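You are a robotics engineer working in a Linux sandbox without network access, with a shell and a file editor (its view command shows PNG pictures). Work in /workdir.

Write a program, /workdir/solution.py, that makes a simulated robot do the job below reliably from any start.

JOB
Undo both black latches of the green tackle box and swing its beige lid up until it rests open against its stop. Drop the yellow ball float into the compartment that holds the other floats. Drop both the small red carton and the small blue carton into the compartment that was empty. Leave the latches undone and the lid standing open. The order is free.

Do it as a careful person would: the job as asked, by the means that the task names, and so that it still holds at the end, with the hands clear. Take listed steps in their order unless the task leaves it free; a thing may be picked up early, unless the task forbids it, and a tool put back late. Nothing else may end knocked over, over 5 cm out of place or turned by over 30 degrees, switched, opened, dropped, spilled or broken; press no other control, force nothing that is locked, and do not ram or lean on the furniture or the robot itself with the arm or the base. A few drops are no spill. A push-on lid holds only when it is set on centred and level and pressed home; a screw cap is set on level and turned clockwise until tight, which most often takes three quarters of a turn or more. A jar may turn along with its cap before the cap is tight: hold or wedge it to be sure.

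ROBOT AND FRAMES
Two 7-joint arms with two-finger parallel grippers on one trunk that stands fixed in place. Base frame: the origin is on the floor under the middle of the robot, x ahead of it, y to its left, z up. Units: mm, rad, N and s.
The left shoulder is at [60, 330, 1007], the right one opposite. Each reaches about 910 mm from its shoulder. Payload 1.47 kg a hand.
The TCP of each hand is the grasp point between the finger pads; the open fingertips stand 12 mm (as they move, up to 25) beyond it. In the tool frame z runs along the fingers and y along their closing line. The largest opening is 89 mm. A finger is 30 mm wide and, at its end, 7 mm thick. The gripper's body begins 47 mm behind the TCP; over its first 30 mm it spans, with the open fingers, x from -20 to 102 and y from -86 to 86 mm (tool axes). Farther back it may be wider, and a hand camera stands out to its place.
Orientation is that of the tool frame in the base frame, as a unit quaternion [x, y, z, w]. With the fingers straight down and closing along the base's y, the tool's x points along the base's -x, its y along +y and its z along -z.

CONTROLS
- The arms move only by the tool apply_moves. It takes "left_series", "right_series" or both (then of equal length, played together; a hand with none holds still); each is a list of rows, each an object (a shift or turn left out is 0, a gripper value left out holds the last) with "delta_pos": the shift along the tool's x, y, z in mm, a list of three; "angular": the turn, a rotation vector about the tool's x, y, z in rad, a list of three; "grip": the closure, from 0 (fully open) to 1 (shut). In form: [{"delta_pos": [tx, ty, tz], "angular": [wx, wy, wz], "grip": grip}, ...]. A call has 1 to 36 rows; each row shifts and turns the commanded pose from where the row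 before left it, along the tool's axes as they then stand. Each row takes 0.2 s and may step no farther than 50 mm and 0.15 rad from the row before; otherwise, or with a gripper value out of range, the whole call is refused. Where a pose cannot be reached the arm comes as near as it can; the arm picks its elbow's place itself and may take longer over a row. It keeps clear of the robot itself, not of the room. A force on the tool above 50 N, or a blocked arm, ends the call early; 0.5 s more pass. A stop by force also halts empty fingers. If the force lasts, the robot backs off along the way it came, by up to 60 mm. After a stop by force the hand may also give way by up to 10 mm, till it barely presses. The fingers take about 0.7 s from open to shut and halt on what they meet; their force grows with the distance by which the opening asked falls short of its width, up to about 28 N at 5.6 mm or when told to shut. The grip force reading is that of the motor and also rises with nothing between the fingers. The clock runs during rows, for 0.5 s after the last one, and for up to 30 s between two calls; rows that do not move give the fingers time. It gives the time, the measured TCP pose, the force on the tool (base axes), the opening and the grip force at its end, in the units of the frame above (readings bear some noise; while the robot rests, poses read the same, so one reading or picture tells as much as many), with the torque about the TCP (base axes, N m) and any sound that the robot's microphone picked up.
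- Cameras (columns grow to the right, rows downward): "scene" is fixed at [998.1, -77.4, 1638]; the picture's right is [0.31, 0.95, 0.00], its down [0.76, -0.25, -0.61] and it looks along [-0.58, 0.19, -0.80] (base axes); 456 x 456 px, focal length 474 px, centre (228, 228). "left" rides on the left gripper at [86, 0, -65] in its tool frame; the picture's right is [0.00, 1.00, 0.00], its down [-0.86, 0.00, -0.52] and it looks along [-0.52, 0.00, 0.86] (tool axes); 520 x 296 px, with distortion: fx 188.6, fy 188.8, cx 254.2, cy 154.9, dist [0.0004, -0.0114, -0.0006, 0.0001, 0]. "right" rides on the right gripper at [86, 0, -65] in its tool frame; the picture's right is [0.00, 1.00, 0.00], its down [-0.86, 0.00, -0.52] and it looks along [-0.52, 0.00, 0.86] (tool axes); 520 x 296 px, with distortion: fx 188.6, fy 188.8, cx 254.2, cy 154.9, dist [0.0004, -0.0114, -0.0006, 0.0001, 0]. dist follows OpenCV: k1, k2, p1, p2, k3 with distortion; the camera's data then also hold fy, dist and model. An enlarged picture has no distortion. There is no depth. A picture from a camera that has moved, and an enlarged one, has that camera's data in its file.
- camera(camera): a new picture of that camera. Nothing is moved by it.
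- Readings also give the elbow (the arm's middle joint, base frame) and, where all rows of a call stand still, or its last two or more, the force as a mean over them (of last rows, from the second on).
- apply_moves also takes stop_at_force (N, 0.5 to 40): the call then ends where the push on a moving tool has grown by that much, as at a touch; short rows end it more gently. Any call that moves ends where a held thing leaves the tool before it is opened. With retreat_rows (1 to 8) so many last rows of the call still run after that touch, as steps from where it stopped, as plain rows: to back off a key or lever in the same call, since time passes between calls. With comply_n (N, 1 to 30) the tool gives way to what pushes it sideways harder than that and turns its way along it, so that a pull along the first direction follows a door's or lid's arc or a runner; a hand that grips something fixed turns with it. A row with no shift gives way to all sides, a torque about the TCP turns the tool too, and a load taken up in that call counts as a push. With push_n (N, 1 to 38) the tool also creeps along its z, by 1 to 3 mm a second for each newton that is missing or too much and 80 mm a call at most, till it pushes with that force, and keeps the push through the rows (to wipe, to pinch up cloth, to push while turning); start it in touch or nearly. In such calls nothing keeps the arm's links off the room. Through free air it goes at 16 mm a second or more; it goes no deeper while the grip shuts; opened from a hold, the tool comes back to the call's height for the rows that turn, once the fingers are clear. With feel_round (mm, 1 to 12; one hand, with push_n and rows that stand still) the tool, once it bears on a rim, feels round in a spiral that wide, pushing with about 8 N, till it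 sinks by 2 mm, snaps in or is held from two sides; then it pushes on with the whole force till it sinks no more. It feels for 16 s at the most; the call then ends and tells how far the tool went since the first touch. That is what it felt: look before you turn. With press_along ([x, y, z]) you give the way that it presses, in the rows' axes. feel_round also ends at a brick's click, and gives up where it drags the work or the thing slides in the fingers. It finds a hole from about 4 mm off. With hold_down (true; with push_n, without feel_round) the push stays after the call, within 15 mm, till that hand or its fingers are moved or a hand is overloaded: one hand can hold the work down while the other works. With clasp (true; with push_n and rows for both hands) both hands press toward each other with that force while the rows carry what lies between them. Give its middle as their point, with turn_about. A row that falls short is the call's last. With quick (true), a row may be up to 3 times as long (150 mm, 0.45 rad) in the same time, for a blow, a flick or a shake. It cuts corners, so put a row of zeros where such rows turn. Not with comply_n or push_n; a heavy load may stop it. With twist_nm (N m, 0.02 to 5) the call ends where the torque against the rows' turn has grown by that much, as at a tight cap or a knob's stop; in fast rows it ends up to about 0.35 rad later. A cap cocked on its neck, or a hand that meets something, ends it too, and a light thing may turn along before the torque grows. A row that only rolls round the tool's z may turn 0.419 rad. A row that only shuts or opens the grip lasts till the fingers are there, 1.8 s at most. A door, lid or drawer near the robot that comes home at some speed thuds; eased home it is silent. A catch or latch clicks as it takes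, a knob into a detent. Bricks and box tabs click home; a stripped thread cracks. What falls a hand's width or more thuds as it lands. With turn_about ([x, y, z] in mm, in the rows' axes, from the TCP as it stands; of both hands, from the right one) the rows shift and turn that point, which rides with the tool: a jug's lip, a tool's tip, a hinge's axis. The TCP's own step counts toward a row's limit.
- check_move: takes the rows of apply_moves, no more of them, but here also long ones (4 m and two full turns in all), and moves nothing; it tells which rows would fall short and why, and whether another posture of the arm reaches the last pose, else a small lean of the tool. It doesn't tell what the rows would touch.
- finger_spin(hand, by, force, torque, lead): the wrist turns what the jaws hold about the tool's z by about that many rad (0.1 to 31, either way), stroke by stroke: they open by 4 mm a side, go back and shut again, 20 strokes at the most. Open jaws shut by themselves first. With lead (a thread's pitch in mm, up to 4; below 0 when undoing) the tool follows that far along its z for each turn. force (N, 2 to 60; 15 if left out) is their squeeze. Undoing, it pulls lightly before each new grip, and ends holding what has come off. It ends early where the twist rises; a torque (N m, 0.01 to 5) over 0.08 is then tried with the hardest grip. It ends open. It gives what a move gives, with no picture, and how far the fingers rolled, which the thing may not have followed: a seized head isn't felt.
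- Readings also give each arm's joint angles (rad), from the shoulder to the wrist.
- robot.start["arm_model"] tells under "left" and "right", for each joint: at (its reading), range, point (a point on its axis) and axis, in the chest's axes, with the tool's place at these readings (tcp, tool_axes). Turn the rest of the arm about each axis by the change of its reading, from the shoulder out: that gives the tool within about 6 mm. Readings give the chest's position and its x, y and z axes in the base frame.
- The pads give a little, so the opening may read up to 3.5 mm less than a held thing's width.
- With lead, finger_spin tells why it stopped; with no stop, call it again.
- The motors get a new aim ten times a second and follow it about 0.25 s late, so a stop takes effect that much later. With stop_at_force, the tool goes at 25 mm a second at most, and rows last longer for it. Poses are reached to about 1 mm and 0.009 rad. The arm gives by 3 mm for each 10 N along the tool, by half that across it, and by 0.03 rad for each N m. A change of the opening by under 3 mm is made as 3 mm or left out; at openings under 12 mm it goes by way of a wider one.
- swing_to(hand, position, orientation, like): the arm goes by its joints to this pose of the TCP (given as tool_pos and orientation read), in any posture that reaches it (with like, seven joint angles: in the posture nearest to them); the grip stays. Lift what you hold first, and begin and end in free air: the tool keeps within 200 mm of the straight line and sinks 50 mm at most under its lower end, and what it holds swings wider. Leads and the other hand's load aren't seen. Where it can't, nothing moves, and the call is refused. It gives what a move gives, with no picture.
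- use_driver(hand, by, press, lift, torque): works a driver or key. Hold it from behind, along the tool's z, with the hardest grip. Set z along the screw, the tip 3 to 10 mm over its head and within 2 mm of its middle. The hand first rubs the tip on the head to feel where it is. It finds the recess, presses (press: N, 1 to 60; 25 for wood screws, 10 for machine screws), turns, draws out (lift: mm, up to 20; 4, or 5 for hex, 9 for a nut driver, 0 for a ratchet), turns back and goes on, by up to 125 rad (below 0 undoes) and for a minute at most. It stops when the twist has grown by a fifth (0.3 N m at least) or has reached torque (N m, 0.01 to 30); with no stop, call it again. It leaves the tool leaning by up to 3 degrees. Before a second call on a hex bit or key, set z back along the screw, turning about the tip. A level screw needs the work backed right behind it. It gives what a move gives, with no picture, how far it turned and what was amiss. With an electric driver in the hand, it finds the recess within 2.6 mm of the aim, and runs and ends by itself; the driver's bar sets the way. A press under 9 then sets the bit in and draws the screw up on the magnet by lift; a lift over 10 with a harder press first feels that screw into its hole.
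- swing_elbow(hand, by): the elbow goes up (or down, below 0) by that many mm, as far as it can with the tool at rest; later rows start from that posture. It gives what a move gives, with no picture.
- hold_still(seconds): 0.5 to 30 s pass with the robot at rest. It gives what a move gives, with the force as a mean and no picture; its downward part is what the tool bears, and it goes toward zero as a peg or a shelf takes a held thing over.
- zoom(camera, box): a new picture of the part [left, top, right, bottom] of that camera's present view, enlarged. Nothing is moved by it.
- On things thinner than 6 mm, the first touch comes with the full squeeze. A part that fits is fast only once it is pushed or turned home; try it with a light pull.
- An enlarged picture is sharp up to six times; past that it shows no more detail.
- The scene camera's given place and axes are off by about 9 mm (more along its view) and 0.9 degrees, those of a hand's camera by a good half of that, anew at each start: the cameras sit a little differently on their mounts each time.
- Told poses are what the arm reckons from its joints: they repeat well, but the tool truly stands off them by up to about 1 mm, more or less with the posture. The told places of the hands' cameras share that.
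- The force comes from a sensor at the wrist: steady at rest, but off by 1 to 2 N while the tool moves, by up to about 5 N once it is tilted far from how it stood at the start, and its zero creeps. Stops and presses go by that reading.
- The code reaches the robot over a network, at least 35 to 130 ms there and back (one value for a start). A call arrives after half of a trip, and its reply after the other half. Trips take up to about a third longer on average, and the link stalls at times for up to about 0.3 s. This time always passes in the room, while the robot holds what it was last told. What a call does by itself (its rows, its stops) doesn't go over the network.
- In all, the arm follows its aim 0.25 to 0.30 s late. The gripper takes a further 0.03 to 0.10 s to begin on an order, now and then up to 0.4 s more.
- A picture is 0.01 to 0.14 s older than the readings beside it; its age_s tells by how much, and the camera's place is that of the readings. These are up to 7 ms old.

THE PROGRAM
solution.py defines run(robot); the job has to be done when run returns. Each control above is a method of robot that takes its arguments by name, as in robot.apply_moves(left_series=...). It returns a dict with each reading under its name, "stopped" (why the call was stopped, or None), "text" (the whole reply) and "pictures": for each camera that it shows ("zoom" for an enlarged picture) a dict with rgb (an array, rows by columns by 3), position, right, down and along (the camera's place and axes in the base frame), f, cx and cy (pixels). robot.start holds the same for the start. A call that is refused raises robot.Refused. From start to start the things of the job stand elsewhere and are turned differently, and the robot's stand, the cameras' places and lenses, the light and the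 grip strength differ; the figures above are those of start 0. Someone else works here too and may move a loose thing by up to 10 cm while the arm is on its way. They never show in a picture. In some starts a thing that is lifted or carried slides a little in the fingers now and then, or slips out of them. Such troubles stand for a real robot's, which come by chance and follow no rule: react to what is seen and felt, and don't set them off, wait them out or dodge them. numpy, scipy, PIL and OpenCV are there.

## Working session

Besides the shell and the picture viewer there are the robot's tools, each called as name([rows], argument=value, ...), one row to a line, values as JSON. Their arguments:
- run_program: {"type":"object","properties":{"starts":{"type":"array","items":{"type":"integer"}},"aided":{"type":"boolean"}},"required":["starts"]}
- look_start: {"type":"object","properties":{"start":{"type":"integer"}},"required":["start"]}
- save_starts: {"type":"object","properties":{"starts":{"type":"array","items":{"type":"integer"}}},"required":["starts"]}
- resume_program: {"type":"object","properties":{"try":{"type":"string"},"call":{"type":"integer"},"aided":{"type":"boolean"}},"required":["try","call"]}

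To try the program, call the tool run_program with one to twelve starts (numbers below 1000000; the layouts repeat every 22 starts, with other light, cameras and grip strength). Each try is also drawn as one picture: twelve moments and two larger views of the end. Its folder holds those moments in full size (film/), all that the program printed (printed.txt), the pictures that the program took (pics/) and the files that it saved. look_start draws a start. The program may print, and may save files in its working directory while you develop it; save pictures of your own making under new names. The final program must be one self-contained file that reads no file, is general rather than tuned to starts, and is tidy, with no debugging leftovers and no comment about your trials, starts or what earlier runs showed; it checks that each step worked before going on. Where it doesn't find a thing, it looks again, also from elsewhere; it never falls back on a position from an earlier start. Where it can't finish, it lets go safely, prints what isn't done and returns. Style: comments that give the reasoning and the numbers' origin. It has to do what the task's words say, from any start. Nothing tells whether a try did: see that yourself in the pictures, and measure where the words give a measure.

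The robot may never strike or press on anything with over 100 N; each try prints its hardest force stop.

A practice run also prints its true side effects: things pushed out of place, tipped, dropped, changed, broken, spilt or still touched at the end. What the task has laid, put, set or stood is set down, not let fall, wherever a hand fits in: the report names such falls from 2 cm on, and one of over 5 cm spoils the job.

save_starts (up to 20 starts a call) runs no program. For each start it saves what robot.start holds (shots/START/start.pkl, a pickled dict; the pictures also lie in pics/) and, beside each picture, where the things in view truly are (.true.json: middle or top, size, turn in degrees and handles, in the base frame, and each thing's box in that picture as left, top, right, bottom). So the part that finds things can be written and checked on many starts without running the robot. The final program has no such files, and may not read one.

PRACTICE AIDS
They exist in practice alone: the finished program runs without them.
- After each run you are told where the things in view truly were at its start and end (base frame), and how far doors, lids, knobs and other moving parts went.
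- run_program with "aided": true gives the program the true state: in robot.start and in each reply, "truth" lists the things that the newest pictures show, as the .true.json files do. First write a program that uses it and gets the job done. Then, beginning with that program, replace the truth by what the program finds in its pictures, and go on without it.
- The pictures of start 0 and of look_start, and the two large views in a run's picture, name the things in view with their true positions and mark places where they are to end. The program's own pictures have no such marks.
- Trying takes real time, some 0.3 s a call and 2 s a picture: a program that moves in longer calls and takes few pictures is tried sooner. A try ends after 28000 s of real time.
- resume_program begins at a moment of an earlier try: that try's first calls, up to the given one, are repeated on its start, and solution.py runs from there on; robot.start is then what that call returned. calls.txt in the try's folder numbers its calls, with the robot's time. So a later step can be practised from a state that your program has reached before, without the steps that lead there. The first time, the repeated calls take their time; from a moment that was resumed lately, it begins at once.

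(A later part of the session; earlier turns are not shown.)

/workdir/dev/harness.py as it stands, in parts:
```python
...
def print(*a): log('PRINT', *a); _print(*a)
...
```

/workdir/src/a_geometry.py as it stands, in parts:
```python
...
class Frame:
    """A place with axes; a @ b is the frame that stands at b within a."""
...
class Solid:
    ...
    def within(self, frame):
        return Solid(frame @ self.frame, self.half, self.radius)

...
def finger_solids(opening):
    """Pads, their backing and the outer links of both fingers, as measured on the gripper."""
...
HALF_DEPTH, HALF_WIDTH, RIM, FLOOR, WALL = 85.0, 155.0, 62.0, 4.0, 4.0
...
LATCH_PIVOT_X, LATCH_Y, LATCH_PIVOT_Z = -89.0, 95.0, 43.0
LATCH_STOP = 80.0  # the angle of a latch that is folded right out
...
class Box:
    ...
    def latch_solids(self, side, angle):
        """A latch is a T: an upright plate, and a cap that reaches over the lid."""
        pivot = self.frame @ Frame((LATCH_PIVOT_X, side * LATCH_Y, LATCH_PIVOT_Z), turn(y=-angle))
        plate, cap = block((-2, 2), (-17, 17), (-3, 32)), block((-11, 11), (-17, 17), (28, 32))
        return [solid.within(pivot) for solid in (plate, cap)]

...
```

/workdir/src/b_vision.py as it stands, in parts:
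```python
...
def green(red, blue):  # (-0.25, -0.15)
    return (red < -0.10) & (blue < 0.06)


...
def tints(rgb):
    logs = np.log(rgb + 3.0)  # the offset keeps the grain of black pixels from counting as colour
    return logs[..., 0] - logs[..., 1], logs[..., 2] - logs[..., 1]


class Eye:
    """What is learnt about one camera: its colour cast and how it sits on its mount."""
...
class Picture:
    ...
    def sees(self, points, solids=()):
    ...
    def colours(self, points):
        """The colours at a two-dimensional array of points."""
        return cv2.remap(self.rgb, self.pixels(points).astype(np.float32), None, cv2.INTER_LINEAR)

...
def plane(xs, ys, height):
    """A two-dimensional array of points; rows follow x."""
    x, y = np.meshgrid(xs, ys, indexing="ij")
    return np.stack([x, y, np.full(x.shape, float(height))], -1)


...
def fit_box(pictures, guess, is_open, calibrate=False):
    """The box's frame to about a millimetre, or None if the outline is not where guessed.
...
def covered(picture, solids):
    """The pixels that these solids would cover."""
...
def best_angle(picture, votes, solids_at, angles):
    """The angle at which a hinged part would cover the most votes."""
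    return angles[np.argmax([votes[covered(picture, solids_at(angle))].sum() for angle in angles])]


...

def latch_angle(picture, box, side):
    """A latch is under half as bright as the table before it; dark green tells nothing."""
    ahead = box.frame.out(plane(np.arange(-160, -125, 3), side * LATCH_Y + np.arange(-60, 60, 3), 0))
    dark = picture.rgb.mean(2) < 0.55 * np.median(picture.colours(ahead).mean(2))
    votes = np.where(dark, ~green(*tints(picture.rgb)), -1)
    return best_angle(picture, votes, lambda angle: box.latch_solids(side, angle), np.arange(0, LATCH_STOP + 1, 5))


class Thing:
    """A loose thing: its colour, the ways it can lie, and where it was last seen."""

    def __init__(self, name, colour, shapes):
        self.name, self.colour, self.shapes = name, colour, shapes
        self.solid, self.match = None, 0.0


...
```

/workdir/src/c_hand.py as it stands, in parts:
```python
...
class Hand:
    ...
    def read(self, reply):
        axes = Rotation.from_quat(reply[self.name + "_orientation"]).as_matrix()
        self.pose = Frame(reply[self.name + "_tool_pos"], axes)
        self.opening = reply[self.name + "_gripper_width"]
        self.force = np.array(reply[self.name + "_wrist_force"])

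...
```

```bash
cd /workdir && cat src/d_job.py
```

```text
# ------------------------------------------------------------------------------------- the job

SURE, LIKELY = 0.86, 0.6  # matches: a clear view of the right thing scores about 0.95
SQUEEZE = 3.0  # the opening asked lies this far under a thing's width: about half the full force
HOLD_DOWN = 30.0  # the box slides at under 3 N, a latch takes up to ten times that
LATCH_UNDONE = 60.0  # a latch clears the lid from about 20 degrees on
TRIES = 6


def standing(solid):
    """A ball, to a hand that comes from above, is a round-topped post with a stem."""
    if not solid.radius:
        return [solid]
    return [Solid(solid.frame.shifted(-10 * UP), (0, 0, 10), solid.radius + 0.5),
            Solid(solid.frame.shifted(solid.radius * UP), (0, 0, BALL_STEM - 4), 4)]


def apart(solid, other):
    """How far the corners of one estimate of a thing lie from those of another."""
    if solid.radius:
        return np.linalg.norm(solid.frame.place - other.frame.place)
    return np.linalg.norm(solid.corners()[:, None] - other.corners(), axis=-1).min(1).max()


class Job:
    def __init__(self, robot):
        self.robot = robot
        self.hands = {1: Hand(robot, "left"), -1: Hand(robot, "right")}
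        self.scene_eye = Eye(robot.start["pictures"]["scene"])
        self.box = None
        self.floats = []  # the solids of the floats that were in the box
        self.things = [Thing("yellow float", yellow, BALL), Thing("blue carton", carton_blue, CARTON),
                       Thing("red carton", carton_red, CARTON)]
        self.bays = {}  # the compartment that each thing is to go into

    # ---- getting about

    def space(self, but=None):
        solids = self.floats + [thing.solid for thing in self.things if thing is not but and thing.solid]
        return Space(self.box.frame, self.box.solids() + [part for solid in solids for part in standing(solid)])

    def route(self, hand, goal, opening):
        """The lowest way to a pose that is clear and in reach, or None."""
        space, frame = self.space(), self.box.frame
        points = np.concatenate([hand.points(opening), hand.points(hand.opening)])

        def aloft(pose, height, limit):
            x, y, z = frame.into(pose.place)
            return Frame(frame.out((min(x, limit), y, max(z, height))), pose.axes)

        # If the straight way is blocked: higher, and drawn back from the open lid.
        ways = [[goal]] + [[aloft(hand.aim, height, np.inf), aloft(hand.aim, height, limit),
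                            aloft(goal, height, limit), aloft(goal, height, np.inf), goal]
                           for height in (0, 150, 220, 300) for limit in (np.inf, -20, -80)]
        for way in ways:
            gaps = space.gap(np.array([pose.out(points) for pose in hand.steps(way, 12, 6)]))
            if gaps.min() > min(12, gaps[0], gaps[-1]) - 1.5 and hand.reaches(*way):
                return way
        return None

    def follow(self, hand, way, opening=None):
        """Each leg is a call of its own, as the arm would cut the corners between them."""
        for pose in way:
            if np.linalg.norm(pose.place - hand.aim.place) > 0.5 or pose is way[-1]:
                hand.move(pose, opening=opening)

    def travel(self, hand, goal, opening=None):
        way = self.route(hand, goal, hand.opening if opening is None else opening)
        if way is None:
            raise Trouble(f"the {hand.name} hand has no clear way")
        self.follow(hand, way, opening)

    def park(self, hand):
        if np.linalg.norm(hand.pose.place - hand.rest.place) > 20:
            self.travel(hand, hand.rest)

    def look(self, hand, target, distance, spin=0.0, lean=(0.0, 0.0), opening=FULL_OPENING, others=()):
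        """A picture of a target, leaning farther out if the view asked for is out of reach."""
        space = self.space()
        spin = hand.side * max(hand.side * (spin + self.box.frame.heading()), hand.least_spin(target) + 15)
        for more in (0, 8, 16, 24, 32):
            pose = hand.viewpoint(target, distance, spin, lean + more * hand.outward(target))
            if hand.may_reach(pose.place, pose.axes) and space.gap(pose.out(hand.points(opening))) > 12:
                way = self.route(hand, pose, opening)
                if way is not None:
                    self.follow(hand, way, opening)
                    return hand.photo(others)
        raise Trouble(f"the {hand.name} hand cannot get a view")

    def near_hand(self, point):
        """The hand on a point's side, with the other one out of the way."""
        side = 1 if point[1] > 0 else -1
        self.park(self.hands[-side])
        return self.hands[side]

    # ---- finding the box

    def find_box(self):
        """Find the shut box roughly from afar, then calibrate both hand cameras on its lid."""
        pictures = [Picture(self.robot.start["pictures"][hand.name], hand.eye, hand.solids()[:10])
                    for hand in self.hands.values()]
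        for ahead in (460, 540, 380):
            frame = search_box(pictures, range(660, 881, 20), False)  # any height of a work table
            for hand in self.hands.values():
                hand.move(hand.rest)
            if frame is not None:
                self.box = Box(frame)
                views = [picture for hand in self.hands.values() for picture in self.lid_views(hand)]
                frame = search_box(views, frame.place[2] + np.arange(-60, 61, 10), False)
                if frame is not None and self.calibrate(views, frame):
                    for picture in pictures + views:
                        self.note_things(picture, self.things)
                    return
            for hand in self.hands.values():
                hand.move(Frame((ahead, 180 * hand.side, hand.rest.place[2]), DOWN))
            pictures = [hand.photo() for hand in self.hands.values()]
        raise Trouble("the tackle box was not found")

    def lid_views(self, hand):
        """Three views with the hand spun and leant differently: fewer leave the height open."""
        self.park(self.hands[-hand.side])
        target = self.box.frame.out((-10, 0, LID_TOP))
        return [self.look(hand, target, distance, spin * hand.side, (ahead, aside * hand.side))
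                for distance, spin, ahead, aside in ((270, 0, 25, 0), (310, 75, -9, -34), (300, 170, 42, 0))]

    def calibrate(self, views, guess):
        frame = fit_box(views, guess, False, calibrate=True)
        eyes = [hand.eye for hand in self.hands.values()]
        # Mounts are off by about 6 mm each way; four times that means that edges were mistaken.
        good = frame is not None and all(np.abs(eye.mount[:3]).max() < 24 for eye in eyes)
        for eye in eyes:
            if good:
                eye.doubt = 3.0
            else:
                eye.mount = np.zeros(6)
        if good:
            self.box.frame = frame
        return good

    def measure_box(self, picture):
        """Bring the box's place, lid and latches up to date. Returns whether it was seen."""
        box = self.box
        was_open = box.lid > 45
        for is_open, anew in product((was_open, not was_open), (False, True)):
            guess = search_box([picture], [box.frame.place[2]], is_open) if anew else box.frame
            frame = guess and fit_box([picture], guess, is_open)
            if frame:
                box.frame = frame
                box.lid = lid_angle(picture, box) if is_open else 0.0
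                box.latches = {side: latch_angle(picture, box, side) for side in box.latches}
                return True
        return False

    def inspect_box(self, hand, aside=0.0, opening=FULL_OPENING, others=()):
        """Look at the box from the front, which shows the latches and the lid, shut or open."""
        for distance, lean in ((280, 18), (360, 8), (340, 30)):
            target = self.box.frame.out((-5, aside, RIM))
            if self.measure_box(self.look(hand, target, distance, 0, lean * hand.outward(target), opening, others)):
                return
        raise Trouble("the tackle box is no longer to be seen")

    # ---- opening the box

    def open_box(self):
        self.inspect_box(self.near_hand(self.box.frame.place))
        for _ in range(TRIES + 3):
            shut = [side for side, angle in self.box.latches.items() if angle < LATCH_UNDONE]
            if self.box.lid > LID_STOP - 4:  # the picture gives the angle to about 2 degrees
                return
            try:
                if shut and self.box.lid < 5:
                    self.undo_latch(shut[0])
                else:
                    self.raise_lid()
            except Trouble as trouble:
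                print(f"trying again, since {trouble}")
                self.inspect_box(self.near_hand(self.box.frame.place))
        raise Trouble("the box would not open")

    def undo_latch(self, side):
        """The far hand pins the box down by its lid while the near hand pulls the latch off."""
        hook, holder = self.hands[side], self.hands[-side]
        self.park(hook)
        # Shut fingertips press behind the latch; the hand leans back to its own side to leave room.
        axes = self.box.frame.axes @ tool_axes(-200 * side, (14, 38 * side))
        press = Frame(self.box.frame.out((30, side * (LATCH_Y - 40), LID_TOP + 5)), axes).backed(tip_length(0))
        self.travel(holder, press.shifted(50 * UP), opening=0)
        try:
            holder.move(press.shifted(10 * UP))
            if not holder.move(press.shifted(-10 * UP), touch=TOUCH):
                raise Trouble("the lid was not under the hand")
            holder.send([{}] * 6, push_n=HOLD_DOWN, hold_down=True, press_along=(axes.T @ -UP).tolist())
            holder.aim = holder.pose
            for pull in range(3):
                self.inspect_box(hook, 50 * side, 0, holder.solids())
                if self.box.latches[side] >= LATCH_UNDONE or pull == 2:
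                    break
                self.pull_latch(hook, side, lower=0.7 * pull)
        finally:
            holder.move(holder.aim.shifted(70 * UP))  # up to 30 of that only takes the push off
        self.park(holder)
        self.inspect_box(hook)

    def pull_latch(self, hand, side, lower):
        """Drag the shut fingertips over the lid against the latch's cap, then fold it down."""
        axes = self.box.frame.axes @ tool_axes(0, (15, 0))

        def corner_at(x, z):  # the tips' lowest corner, 15 to the side of their middle
            point = self.box.frame.out((x, side * LATCH_Y, z))
            return Frame(point - 15 * axes[:, 0], axes).backed(tip_length(0))

        self.travel(hand, corner_at(-60, LID_TOP + 30), opening=0)
        try:
            hand.move(corner_at(-60, LID_TOP + 7))
            if not hand.move(corner_at(-60, LID_TOP - 10), touch=2.0):
                raise Trouble("the lid was not under the hand")
            # The cap stands only 5 above the lid, so the height is taken from the touch.
            lid = LID_TOP + hand.pose.place[2] - corner_at(-60, LID_TOP).place[2]
            height = lid + 0.5 - lower
            hand.move(corner_at(-64, height), corner_at(-113, height), step=4, touch=38)
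            if hand.pose.place[0] < corner_at(-108, height).place[0]:
                hand.move(corner_at(-128, lid - 16), step=4, touch=10)  # the cap's edge at its stop
        finally:
            hand.move(hand.aim.shifted(60 * UP))

    def raise_lid(self):
        """Pinch the lid's tab by its sides, on which it can pivot, and carry it round the hinge."""
        box = self.box
        hand = self.near_hand(box.frame.place)

        def pinch(angle):
            # The pads stay within about 45 degrees of the tab, else their corners meet the lid.
            axes = box.frame.axes @ tool_axes(0, (45 - 0.3 * max(0, angle - 60), 0))
            return Frame(box.hinge(angle).out((-TAB_REACH, 0, 5)), axes).backed(tip_length(TAB_WIDTH))

        arc = [pinch(angle) for angle in np.linspace(box.lid, LID_STOP - 2, 22)]
        self.travel(hand, arc[0].backed(45), opening=TAB_WIDTH + 18)
        if not hand.reaches(*arc[::3]):
            raise Trouble("the lid's arc is out of reach")
        try:
            hand.move(arc[0].backed(25))
            if hand.move(arc[0], touch=TOUCH):
                raise Trouble("the fingers met something beside the tab")
            hand.grip(TAB_WIDTH - 4)
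            if abs(hand.opening - TAB_WIDTH) > 2.5:
                raise Trouble("the tab was missed")
            box.lid = LID_STOP
            hand.move(*arc[1:], touch=15)
        finally:
            hand.grip(TAB_WIDTH + 18)
            hand.move(hand.aim.backed(60))
        self.inspect_box(hand)

    # ---- sorting the things in

    def read_bays(self):
        """Tell the floats' compartment and the empty one."""
        hand = self.near_hand(self.box.frame.place)
        for aside in (0, 40, -40):
            picture = self.look(hand, self.box.frame.out((0, aside, 20)), 280, 0, (4, 0))
            self.box.frame = fit_box([picture], self.box.frame, True) or self.box.frame
            contents = {bay: bay_contents(picture, self.box, bay) for bay in BAYS}
            with_floats = max(BAYS, key=lambda bay: len(contents[bay][0]))
            empty, next_emptiest, _ = sorted(BAYS, key=lambda bay: contents[bay][1])
            # A few sinkers already cover a tenth of a floor.
            if contents[with_floats][0] and contents[empty][1] < 0.4 * contents[next_emptiest][1]:
                self.floats = [solid for floats, _ in contents.values() for solid in floats]
                self.bays = {thing: with_floats if thing.shapes is BALL else empty for thing in self.things}
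                return
        raise Trouble("the compartments could not be told apart")

    def sighted(self, picture, thing):
        """Sightings of a thing, without the red floats that would pass for the red carton."""
        return [(match, solid) for match, solid in sightings(picture, thing, self.box) if match > LIKELY
                and all(np.linalg.norm(solid.frame.place - other.frame.place) > 20 for other in self.floats)]

    def note_things(self, picture, things):
        for thing in things:
            for match, solid in self.sighted(picture, thing)[:1]:
                if match > min(thing.match, SURE):
                    thing.solid, thing.match = solid, match

    def leads(self, thing):
        """Places worth a close look: where it was last seen, then what wider looks turn up."""
        if thing.solid:
            yield thing.solid.frame.place
        spots = [self.box.frame.out((x, y, 0)) for x, y in ((-70, 0), (-50, -300), (-50, 300), (40, -420), (40, 420))]
        last = thing.solid.frame.place if thing.solid else spots[0]
        for spot in sorted(spots, key=lambda spot: np.linalg.norm(spot - last)):
            try:
                picture = self.look(self.near_hand(spot), spot, 360)
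            except Trouble:
                continue
            yield from (solid.frame.place for _, solid in self.sighted(picture, thing)[:2])
        for hand in self.hands.values():
            self.park(hand)
        picture = Picture(self.robot.camera(camera="scene")["pictures"]["scene"], self.scene_eye)
        yield from (solid.frame.place for _, solid in self.sighted(picture, thing)[:2])

    def locate(self, thing, hand=None):
        """Measure how a thing lies now, from close by and, if that is unclear, from other sides."""
        for place in self.leads(thing):
            for spin, lean in ((0, 3), (0, 14), (80, 10), (0, 28)):
                hand = hand or self.near_hand(place)
                try:
                    picture = self.look(hand, place, 240, spin * hand.side, lean * hand.outward(place))
                except Trouble:
                    continue
                self.note_things(picture, [other for other in self.things if other is not thing])
                seen = self.sighted(picture, thing)
                if not seen:
                    break
                match, solid = max(seen, key=lambda fit: fit[0] - np.linalg.norm(fit[1].frame.place - place) / 1500)
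                if match > SURE and np.linalg.norm(solid.frame.place - place) < 70:
                    thing.solid, thing.match = solid, match
                    return
                place, hand = solid.frame.place, None
            hand = None
        thing.solid, thing.match = None, 0.0
        raise Trouble(f"the {thing.name} was not found")

    def is_stowed(self, thing):
        return thing.solid is not None and self.box.bay_at(thing.solid.frame.place) == self.bays.get(thing, "none")

    def stow(self, thing):
        hand = None
        for attempt in range(TRIES + 1):
            self.locate(thing, hand)
            if self.is_stowed(thing) or attempt == TRIES:
                return
            try:
                hand, grasp = self.choose_grasp(thing)
                self.pick(hand, thing, grasp)
                self.put(hand, thing, grasp)
            except Trouble as trouble:
                print(f"trying the {thing.name} again, since {trouble}")
                hand = None

    def above(self, pose, load):
        """The pose over this one at which a load clears the rim."""
        lowest = load.within(pose).surface(6)[:, 2].min()
        return pose.shifted((self.box.frame.place[2] + CARRY_RISE - lowest) * UP)

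    def choose_landing(self, hand, thing, load, width, space, before=()):
        bay = self.bays[thing]
        more = any(self.bays[other] == bay and not self.is_stowed(other) for other in self.things if other is not thing)
        for pose in islice(landings(hand, load, width, self.box, bay, space, more), 4):
            if hand.reaches(*before, self.above(pose, load), pose):
                return pose
        return None

    def choose_grasp(self, thing):
        """A hand and a grip with which the thing can be both picked up and set down."""
        space = self.space(but=thing)
        near = 1 if thing.solid.frame.place[1] > 0 else -1
        for hand in (self.hands[near], self.hands[-near]):
            for grasp in islice(grasps(hand, thing.solid, self.box, space), 12):
                way = [grasp.ready, grasp.pose, *grasp.way_out]
                load = thing.solid.within(grasp.pose.inverse())
                if hand.reaches(*way) and self.choose_landing(hand, thing, load, grasp.width, space, way):
                    self.park(self.hands[-hand.side])
                    return hand, grasp
        raise Trouble("no grip on it is clear and in reach")

    def pick(self, hand, thing, grasp):
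        self.travel(hand, grasp.ready, opening=grasp.opening)
        # Someone may have moved it meanwhile. A small difference is this nearer view's gain.
        solid, match = fit_thing(hand.photo(), thing, thing.solid.frame.place, self.box)
        if match < LIKELY or (match > SURE and apart(solid, thing.solid) > 6):
            raise Trouble("it no longer lies where it was seen")
        if match > SURE:
            grasp.shift(solid.frame.place - thing.solid.frame.place)
            thing.solid = solid
        hand.move(grasp.pose.backed(45))
        hand.move(grasp.pose, touch=TOUCH)
        if np.linalg.norm(hand.pose.place - grasp.pose.place) > 4:
            hand.move(grasp.ready)
            raise Trouble("the fingers met something on the way down")
        hand.grip(grasp.width - SQUEEZE)
        if not grasp.width - SQUEEZE + 1 < hand.opening < grasp.width + 4:
            hand.grip(grasp.opening)
            hand.move(grasp.ready)
            raise Trouble("the grip missed it")
        hand.load = thing.solid.within(hand.pose.inverse())

    def put(self, hand, thing, grasp):
        """Carry the thing that the hand holds to its compartment and set it down there."""
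        thing.solid = None
        try:
            for pose in grasp.way_out:
                hand.move(pose, step=25)
            landing = None
            for _ in range(TRIES):
                load, match = fit_load(hand.photo(), thing, hand.pose, hand.load)
                if match < 0.4:
                    raise Dropped("it is not between the fingers")
                if landing is None or apart(load, hand.load) > 3:
                    hand.load = load
                    landing = self.choose_landing(hand, thing, load, grasp.width, self.space())
                    if landing is None:
                        break
                    self.travel(hand, self.above(landing, load))
                elif self.lower(hand, landing):
                    return self.release(hand, thing, grasp.width + RELEASE)
                else:
                    hand.move(self.above(landing, hand.load))
                    landing = None
            self.travel(hand, grasp.way_out[-1])
            for pose in grasp.way_out[-2::-1] + [grasp.pose]:
                if hand.move(pose, touch=TOUCH):
                    break
            self.release(hand, thing, grasp.opening)
            raise Trouble("it could not be set down in the box and was put back")
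        except Dropped:
            self.release(hand, thing, grasp.width + RELEASE)
            raise

    def lower(self, hand, landing):
        """Returns whether the load got down to the floor, or within 15 mm of it."""
        hand.move(landing, touch=TOUCH)
        lowest = hand.load.within(hand.pose).surface(6)[:, 2].min() - self.box.frame.place[2] - FLOOR
        return lowest < 15 or np.linalg.norm(hand.pose.place - landing.place) < 3

    def release(self, hand, thing, opening):
        """Open, note where the thing should now lie, and rise over the rim."""
        load, hand.load = hand.load.within(hand.pose), None
        x, y, _ = load.frame.place
        height = self.box.ground_at(load.frame.place) + load.half[2] + load.radius
        thing.solid = Solid(level(x, y, height, load.frame.heading()), load.half, load.radius)
        hand.grip(opening)
        lowest = hand.pose.out(hand.points(opening))[:, 2].min()
        hand.move(hand.aim.shifted(max(0, self.box.frame.place[2] + CARRY_RISE - lowest) * UP), step=25)

    # ---- the whole

    def do(self):
        self.find_box()
        self.open_box()
        self.read_bays()
        for thing in self.things:
            self.stow(thing)
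        for hand in self.hands.values():
            self.park(hand)


def run(robot):
    Job(robot).do()
```

```bash
cd /workdir && cat dev/harness.py dev/build.sh; ls runs | tail -5; ls runs/015_start0 runs/015_start0/pics
```

```text
# ===== practice harness (never part of the final file) =====
import pickle, traceback, time
np.set_printoptions(precision=1, suppress=True, linewidth=200)
LOG = open('log.txt', 'w'); STATE = {'truth': {}, 't': 0, 'pics': [], 'n': 0}
def log(*a):
    LOG.write('%5.0f #%d ' % (STATE['t'], STATE['n']) + ' '.join(str(x) for x in a) + '\n'); LOG.flush()
class Spy:
    def __init__(s, r): s._r = r; s.start = r.start; s.Refused = r.Refused
    def __getattr__(s, k):
        f = getattr(s._r, k)
        def g(**kw):
            STATE['n'] += 1
            r = f(**kw); STATE['t'] = r.get('time_s') or STATE['t']
            if r.get('truth'):
                STATE['truth'] = r['truth']
            if k == 'apply_moves':
                h = 'left' if 'left_series' in kw else 'right'
                extra = [l[:110] for l in r['text'].split('\n') if not l.startswith(('left', 'right', 'chest', 'time'))]
                log('  mv', h[0], len(kw[h + '_series']), r[h + '_tool_pos'], 'F', r[h + '_wrist_force'], 'w', r[h + '_gripper_width'], r[h + '_grip_force'], extra or '')
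            if k == 'check_move' and 'every row is in' not in r['text']: log('  CHECK', r['text'][:200])
            return r
        return g
def tr(name): return [t for t in STATE['truth'] if t['name'] == name]
NAMES = {'yellow float': 'fishing float', 'blue carton': 'carton of swivels', 'red carton': 'carton of snaps'}
def err(thing, solid):
    c = tr(NAMES.get(thing.name, 'fishing float'))
    if not c or solid is None: return '?'
    t = min(c, key=lambda t: np.linalg.norm(solid.frame.place - t['centre']))
    return 'err %s yaw %.0f tilt %s' % (solid.frame.place - t['centre'] + (0, 0, 3 * (solid.radius > 0)), 0 if solid.radius else (solid.frame.heading() - t['yaw'] + 90) % 180 - 90, t.get('tilt'))
def wrap(owner, name, after=None, before=None):
    f = owner[name] if isinstance(owner, dict) else getattr(owner, name)
    def g(*a, **k):
        if before: before(*a, **k)
        r = f(*a, **k)
        if after: after(r, *a, **k)
        return r
    if isinstance(owner, dict): owner[name] = g
    else: setattr(owner, name, g)
def _box(r, job, pic):
    b = job.box; T = {t['name']: t for t in STATE['truth']}
    log('BOX', r, b.frame.place, '%.1f' % b.frame.heading(), 'lid', b.lid, 'latch', [int(v) for v in b.latches.values()], '| true', [T[k].get('now') for k in ('tackle box lid', 'left tackle box latch', 'right tackle box latch') if k in T],
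        'hinge err', b.hinge(0).place - T['tackle box lid']['pivot'] if 'tackle box lid' in T else '')
wrap(Job, 'measure_box', _box)
wrap(Job, 'calibrate', lambda r, j, v, g: log('CAL', r, g.place, j.box.frame.place, [h.eye.mount for h in j.hands.values()]))
wrap(globals(), 'bay_contents', lambda r, p, b, bay: log('BAY', bay, '%.3f' % r[1], [err(Thing('', 0, 0), s) for s in r[0]]))
wrap(Job, 'sighted', lambda r, j, p, t: log('  seen', t.name, [('%.2f' % m, s.frame.place.round().tolist(), int(s.half[2])) for m, s in r], err(t, r[0][1]) if r else ''))
wrap(Job, 'locate', lambda r, j, t, *a: log('LOCATED', t.name, t.solid.frame.place, '%.2f' % t.match, err(t, t.solid), 'bay', j.box.bay_at(t.solid.frame.place)))
wrap(Job, 'choose_grasp', lambda r, j, t: log('GRASP', r[0].name, r[1].pose.place, r[0].attitude(r[1].pose.axes), r[1].width, r[1].opening, len(r[1].way_out)))
wrap(Job, 'choose_landing', lambda r, j, h, t, load, *a: log('LANDING', r and (j.box.frame.into(load.within(r).frame.place), h.attitude(r.axes))))
wrap(globals(), 'fit_load', lambda r, p, t, pose, load: log('LOAD %.2f' % r[1], r[0].frame.place - load.frame.place, 'apart %.1f' % apart(r[0], load), err(t, r[0].within(pose))))
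_fit = fit_thing
def fit_thing(p, t, point, box):
    import sys
    r = _fit(p, t, point, box)
    if sys._getframe(1).f_code.co_name == 'pick': log('PRE %.2f' % r[1], r[0] and '%.1f' % apart(r[0], t.solid), err(t, r[0]))
    return r
for n in ('undo_latch', 'pull_latch', 'raise_lid', 'read_bays', 'stow', 'pick', 'put', 'lower', 'release'):
    wrap(Job, n, before=lambda *a, n=n, **k: log('>>', n))
def _keep(r, hand, *a):
    STATE['pics'].append(dict(n=STATE['n'], hand=hand.name, rgb=(r.rgb * r.eye.white).round().astype(np.uint8), told=(r.told.place, r.told.axes), focal=r.focal, centre=r.centre, dist=r.dist,
                              pose=(hand.pose.place, hand.pose.axes), opening=hand.opening, mount=r.eye.mount.copy(), white=r.eye.white, truth=STATE['truth'],
                              box=JOB[0].box and (JOB[0].box.frame.place, JOB[0].box.frame.axes, JOB[0].box.lid, dict(JOB[0].box.latches))))
wrap(Hand, 'photo', _keep)
JOB = []
wrap(Job, '__init__', lambda r, j, robot: JOB.append(j))
_print = print
def print(*a): log('PRINT', *a); _print(*a)
_run = run
def run(robot):
    try: _run(Spy(robot))
    except BaseException: log(traceback.format_exc()); _print(traceback.format_exc()[-600:])
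    pickle.dump(STATE['pics'], open('pics.pkl', 'wb'))
#!/bin/sh
# build.sh [final]
cd /workdir
if [ "$1" = final ]; then cat src/*.py > solution.py; else cat src/*.py dev/harness.py $1 > solution.py; fi
python3 -c "import ast;ast.parse(open('solution.py').read())" && wc -l solution.py
013_start38
013_start43
013_start44
014_start0
015_start0
runs/015_start0:
calls.txt
film
film.png
log.txt
pics
pics.pkl
printed.txt
solution.py

runs/015_start0/pics:
000_left.json
000_left.png
000_right.json
000_right.png
000_scene.json
000_scene.png
006_left.json
006_left.png
010_left.json
010_left.png
013_left.json
013_left.png
020_right.json
020_right.png
024_right.json
024_right.png
027_right.json
027_right.png
035_left.json
035_left.png
048_left.json
048_left.png
059_left.json
059_left.png
071_left.json
071_left.png
079_left.json
079_left.png
091_left.json
091_left.png
102_left.json
102_left.png
114_left.json
114_left.png
121_left.json
121_left.png
132_left.json
132_left.png
144_left.json
144_left.png
155_left.json
155_left.png
162_left.json
162_left.png
173_left.json
173_left.png
184_left.json
184_left.png
195_left.json
195_left.png
202_left.json
202_left.png
213_left.json
213_left.png
224_left.json
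224_left.png
235_left.json
235_left.png
241_left.json
241_left.png
252_left.json
252_left.png
263_left.json
263_left.png
273_left.json
273_left.png
280_left.json
280_left.png
291_left.json
291_left.png
301_left.json
301_left.png
312_left.json
312_left.png
318_left.json
318_left.png
329_left.json
329_left.png
340_left.json
340_left.png
350_left.json
350_left.png
357_left.json
357_left.png
367_left.json
367_left.png
378_left.json
378_left.png
388_left.json
388_left.png
395_left.json
395_left.png
```

```bash
cd /workdir && grep -n "BOX\|>>" runs/015_start0/log.txt | head -30; cat dev/mont.py; python3 dev/mont.py m.png 2 1.6 runs/015_start0/pics/035_left.png runs/015_start0/pics/048_left.png runs/015_start0/pics/059_left.png runs/015_start0/pics/079_left.png
```

```text
37:   53 #27 BOX True [650.2  47.3 759.3] 0.2 lid 0.0 latch [5, 15] | true [-0.0, -0.0, -0.0] hinge err [ 0.2 -2.3 -0.7]
38:   53 #27 >> undo_latch
45:   69 #37 BOX True [653.1  49.  759.3] 0.2 lid 0.0 latch [5, 20] | true [-0.0, -0.0, -0.0] hinge err [ 1.1 -2.7 -0.7]
46:   69 #37 >> pull_latch
54:   81 #47 BOX True [653.4  49.6 759.3] 0.3 lid 0.0 latch [5, 20] | true [-0.0, 80.0, -0.0] hinge err [ 0.4 -2.  -0.7]
55:   81 #47 >> pull_latch
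63:   93 #57 BOX True [654.2  50.3 759.3] 0.2 lid 0.0 latch [5, 20] | true [-0.0, 80.0, -0.0] hinge err [ 1.2 -1.5 -0.7]
67:  102 #63 BOX True [652.8  49.3 759.3] 0.2 lid 0.0 latch [5, 15] | true [-0.0, 80.0, 0.0] hinge err [ 0.8 -2.3 -0.7]
68:  102 #63 >> undo_latch
75:  119 #73 BOX True [656.   51.6 759.3] 0.2 lid 0.0 latch [5, 20] | true [-0.0, 80.0, -0.0] hinge err [ 1.  -2.1 -0.7]
76:  119 #73 >> pull_latch
84:  132 #83 BOX True [656.8  51.7 759.3] 0.1 lid 0.0 latch [5, 20] | true [-0.0, 80.0, -0.0] hinge err [ 0.8 -2.  -0.7]
85:  132 #83 >> pull_latch
93:  144 #93 BOX True [656.7  52.3 759.3] 0.2 lid 0.0 latch [5, 15] | true [-0.0, 80.0, -0.0] hinge err [ 0.7 -2.5 -0.7]
97:  154 #99 BOX True [654.4  50.4 759.3] 0.2 lid 0.0 latch [0, 5] | true [-0.0, 80.0, 0.0] hinge err [ 0.4 -1.3 -0.7]
98:  154 #99 >> undo_latch
105:  170 #109 BOX True [657.1  52.  759.3] 0.2 lid 0.0 latch [5, 20] | true [-0.0, 80.0, -0.0] hinge err [ 0.1 -1.7 -0.7]
106:  170 #109 >> pull_latch
114:  183 #119 BOX True [657.6  52.5 759.3] 0.1 lid 0.0 latch [5, 20] | true [-0.0, 80.0, -0.0] hinge err [ 0.6 -2.4 -0.7]
115:  183 #119 >> pull_latch
123:  197 #129 BOX True [658.   52.8 759.3] 0.1 lid 0.0 latch [5, 20] | true [-0.0, 80.0, -0.0] hinge err [-0.  -2.1 -0.7]
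127:  207 #135 BOX True [655.5  51.1 759.3] 0.1 lid 0.0 latch [5, 10] | true [-0.0, 80.0, 0.0] hinge err [ 0.5 -1.7 -0.7]
128:  207 #135 >> undo_latch
135:  223 #145 BOX True [658.   52.4 759.3] 0.2 lid 0.0 latch [5, 20] | true [-0.0, 80.0, -0.0] hinge err [ 1.  -2.4 -0.7]
136:  223 #145 >> pull_latch
144:  235 #155 BOX True [658.7  52.8 759.3] 0.1 lid 0.0 latch [5, 20] | true [-0.0, 80.0, -0.0] hinge err [ 0.7 -2.  -0.7]
145:  235 #155 >> pull_latch
153:  249 #165 BOX True [659.1  53.3 759.3] 0.1 lid 0.0 latch [5, 20] | true [-0.0, 80.0, -0.0] hinge err [ 1.1 -1.6 -0.7]
157:  260 #171 BOX True [656.4  51.6 759.3] 0.0 lid 0.0 latch [5, 5] | true [-0.0, 80.0, 0.0] hinge err [ 0.4 -2.3 -0.7]
158:  260 #171 >> undo_latch
import sys,glob
from PIL import Image,ImageDraw
def mont(files,out,cols=2,scale=1.0):
    ims=[Image.open(f).convert('RGB') for f in files]
    w=int(max(i.width for i in ims)*scale);h=int(max(i.height for i in ims)*scale)
    W=Image.new('RGB',(w*cols,h*((len(ims)+cols-1)//cols)))
    for k,(i,f) in enumerate(zip(ims,files)):
        i=i.resize((int(i.width*scale),int(i.height*scale)),Image.LANCZOS)
        ImageDraw.Draw(i).text((3,3),'/'.join(x for x in f.split('/')[-3:] if x!='pics'),fill=(0,255,0))
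        W.paste(i,(k%cols*w,k//cols*h))
    W.save(out)
if __name__=='__main__':
    mont(sys.argv[4:],sys.argv[1],int(sys.argv[2]),float(sys.argv[3]))
```

View /workdir/m.png

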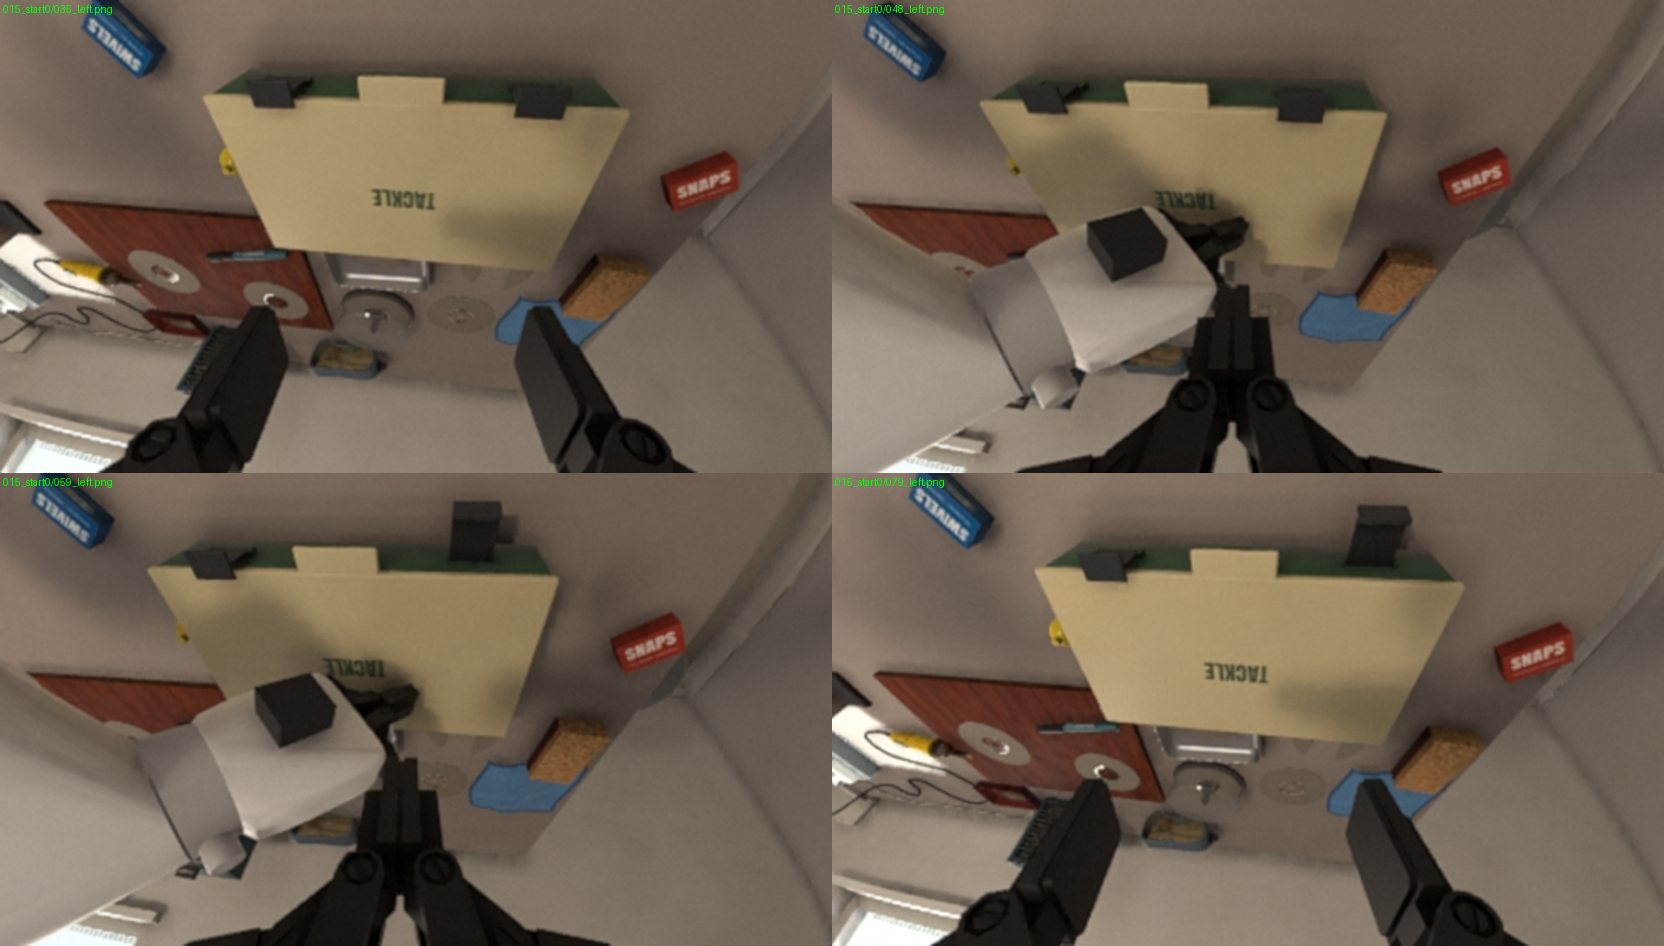

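```bash
cd /workdir && cat > dev/lib.py <<'EOF'
import pickle, glob, numpy as np
src=''.join(open(f).read() for f in sorted(glob.glob('/workdir/src/*.py')))
exec(src)
np.set_printoptions(precision=2, suppress=True, linewidth=200)
def load_pics(run):
    out=[]
    for d in pickle.load(open(f'/workdir/runs/{run}/pics.pkl','rb')):
        eye=Eye.__new__(Eye); eye.white=d['white']; eye.mount=d['mount']; eye.doubt=3.0
        pl,ax=d['told']
        data=dict(rgb=d['rgb'],position=pl,right=ax[:,0],down=ax[:,1],along=ax[:,2],f=d['focal'][0],fy=d['focal'][1],cx=d['centre'][0]+.5,cy=d['centre'][1]+.5,dist=d['dist'])
        pose=Frame(*d['pose'])
        p=Picture(data,eye,[s.within(pose) for s in finger_solids(d['opening'])])
        p.n=d['n']; p.d=d; p.pose=pose
        if d['box']:
            b=Box(Frame(d['box'][0],d['box'][1])); b.lid=d['box'][2]; b.latches=d['box'][3]; p.box=b
        else: p.box=None
        p.T={t['name']:t for t in d['truth']}
        out.append(p)
    return out
EOF
cat > /tmp/t.py <<'EOF'
exec(open('/workdir/dev/lib.py').read())
P=load_pics('015_start0')
for p in P:
    if p.n in (27,37,47,63):
        b=p.box; b.frame=fit_box([p],b.frame,False)
        g=p.rgb.mean(2)
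        ahead = b.frame.out(plane(np.arange(-160, -125, 3), 95 + np.arange(-60, 60, 3), 0))
        print(p.n,'table',np.median(p.colours(ahead).mean(2)), 'lid',np.median(p.colours(b.frame.out(plane(np.arange(-70,-40),np.arange(60,120),70))).mean(2)))
        for a in (0,80):
            for s in b.latch_solids(1,a):
                m=covered(p,[s]); print('   ',a,m.sum(),np.percentile(g[m],[10,50,90]), np.median(p.rgb[m],axis=0))
EOF
python3 /tmp/t.py; python3 dev/mont.py m.png 6 0.6 shots/{0..21}/pics/000_scene.png
```

```text
27 table 0.0 lid 128.39888
    0 569 [34.37 36.34 40.76] [33.89 36.   39.12]
    0 834 [ 34.2   36.34 105.11] [33.89 36.   39.12]
    80 1193 [36.67 70.69 87.71] [73.14 70.   69.04]
    80 541 [82.43 87.42 91.73] [90.08 86.   85.15]
37 table 0.0 lid 120.43504
    0 524 [33.47 35.26 38.56] [33.   35.   36.82]
    0 728 [33.23 35.32 94.28] [33.   35.   37.97]
    80 1054 [35.91 66.4  84.75] [69.12 66.   64.44]
    80 497 [76.72 84.42 88.01] [87.41 83.   82.85]
47 table 0.0 lid 121.17231
    0 528 [ 16.38  34.18 115.87] [29.43 42.   31.07]
    0 769 [ 17.05  64.46 124.38] [66.   71.   56.38]
    80 1132 [18.12 24.15 38.28] [23.19 25.   25.32]
    80 511 [21.76 36.97 54.76] [36.57 37.   37.97]
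63 table 0.0 lid 135.06729
    0 587 [ 16.77  37.25 120.95] [31.22 45.   34.52]
    0 835 [ 18.02  69.83 137.16] [73.14 76.   60.99]
    80 1210 [18.5  25.81 42.55] [24.08 26.   26.47]
    80 558 [23.93 41.48 62.19] [40.14 41.   42.58]
```

View /workdir/m.png

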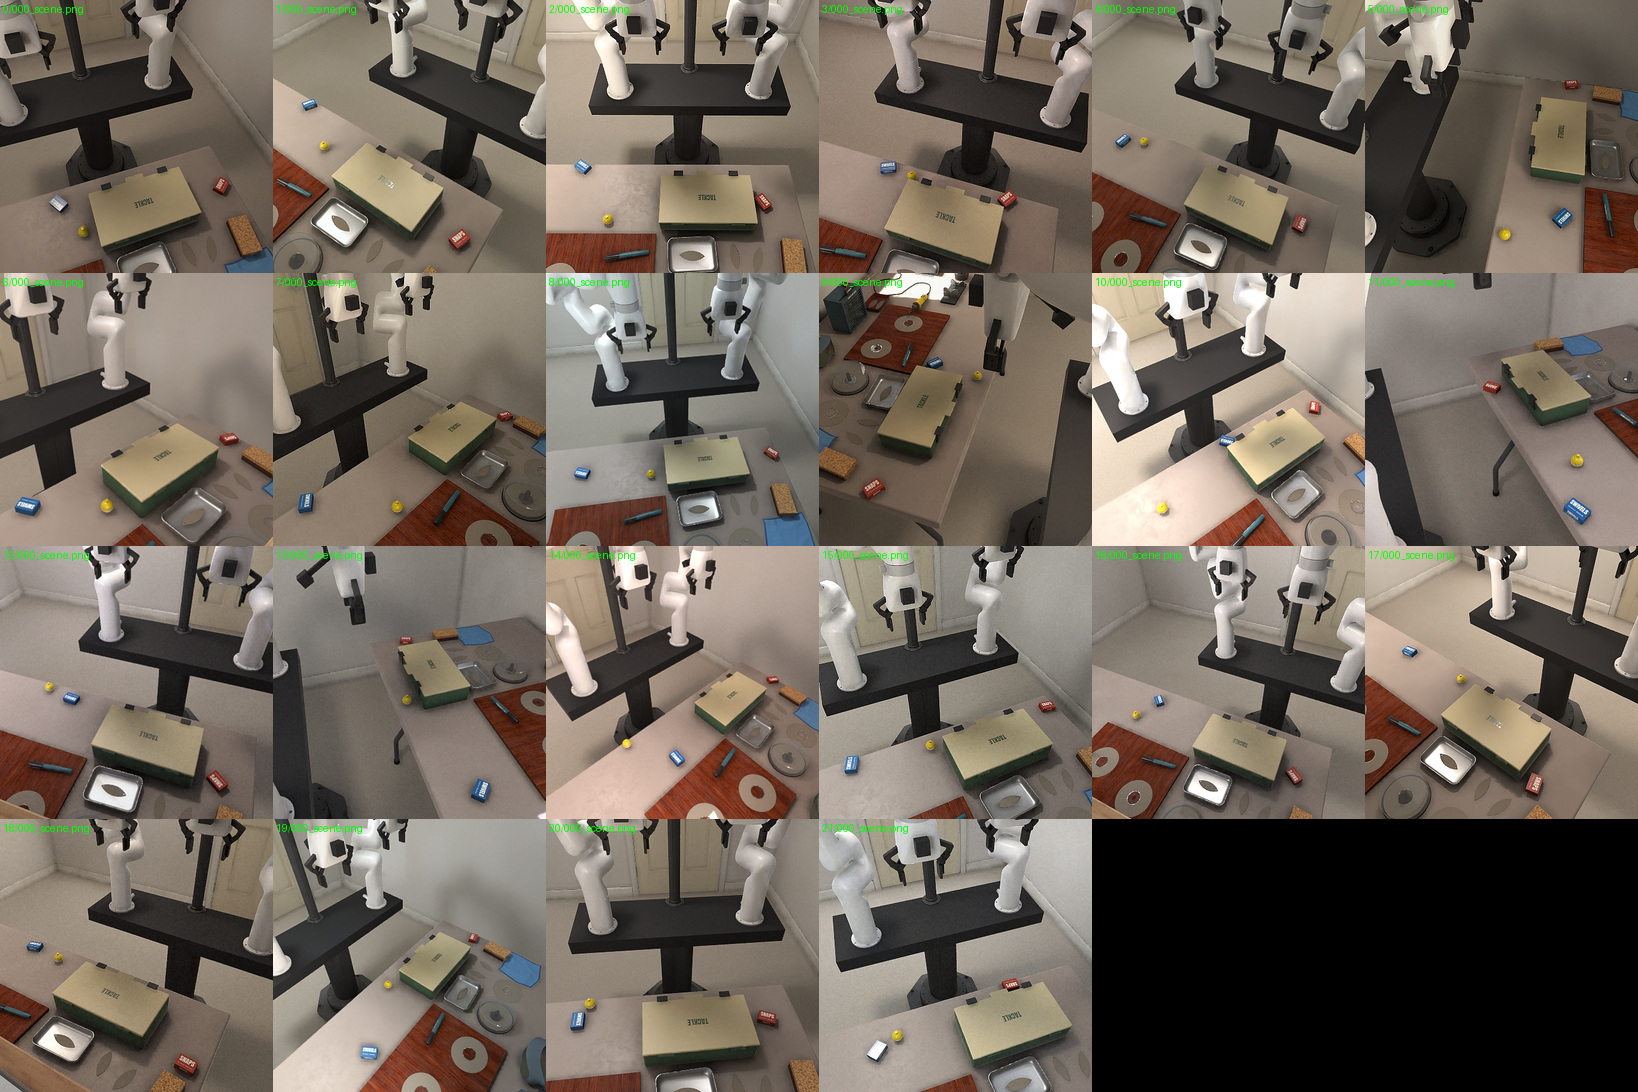

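```bash
cd /workdir && python3 - <<'EOF'
import re
s=open('src/b_vision.py').read()
old=s[s.index('def latch_angle'):s.index('class Thing:')]
new='''def latch_angle(picture, box, side):
    """A latch is about 0.4 times as bright as the table before it; dark green tells nothing."""
    ahead = box.frame.out(plane(np.arange(-150, -90, 3), side * LATCH_Y + np.arange(-70, 70, 3), 0))
    table = picture.colours(ahead).mean(2)[picture.sees(ahead)]
    if not len(table):
        return box.latches[side]
    dark = picture.rgb.mean(2) < 0.65 * np.median(table)
    votes = np.where(dark, ~green(*tints(picture.rgb)), -1)
    return best_angle(picture, votes, lambda angle: box.latch_solids(side, angle), np.arange(0, LATCH_STOP + 1, 5))


'''
s=s.replace(old,new)
open('src/b_vision.py','w').write(s)
s=open('src/d_job.py').read()
s=s.replace("target = self.box.frame.out((-5, aside, RIM))","target = self.box.frame.out((-25, aside, RIM))")
open('src/d_job.py','w').write(s)
EOF
cat > /tmp/t.py <<'EOF'
exec(open('/workdir/dev/lib.py').read())
P=load_pics('015_start0')
for p in P[6:16]:
    b=p.box; b.frame=fit_box([p],b.frame,False)
    print(p.n,[latch_angle(p,b,s) for s in (1,-1)],[p.T[k]['now'] for k in ('left tackle box latch','right tackle box latch')])
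EOF
python3 /tmp/t.py; dev/build.sh
```

```text
27 [np.float64(10.0), np.float64(10.0)] [-0.0, -0.0]
37 [np.float64(15.0), np.float64(10.0)] [-0.0, -0.0]
47 [np.float64(70.0), np.float64(10.0)] [80.0, -0.0]
57 [np.float64(75.0), np.float64(10.0)] [80.0, -0.0]
63 [np.float64(70.0), np.float64(10.0)] [80.0, 0.0]
73 [np.float64(70.0), np.float64(10.0)] [80.0, -0.0]
83 [np.float64(80.0), np.float64(10.0)] [80.0, -0.0]
93 [np.float64(75.0), np.float64(10.0)] [80.0, -0.0]
99 [np.float64(70.0), np.float64(10.0)] [80.0, 0.0]
109 [np.float64(75.0), np.float64(10.0)] [80.0, -0.0]
1388 solution.py
```

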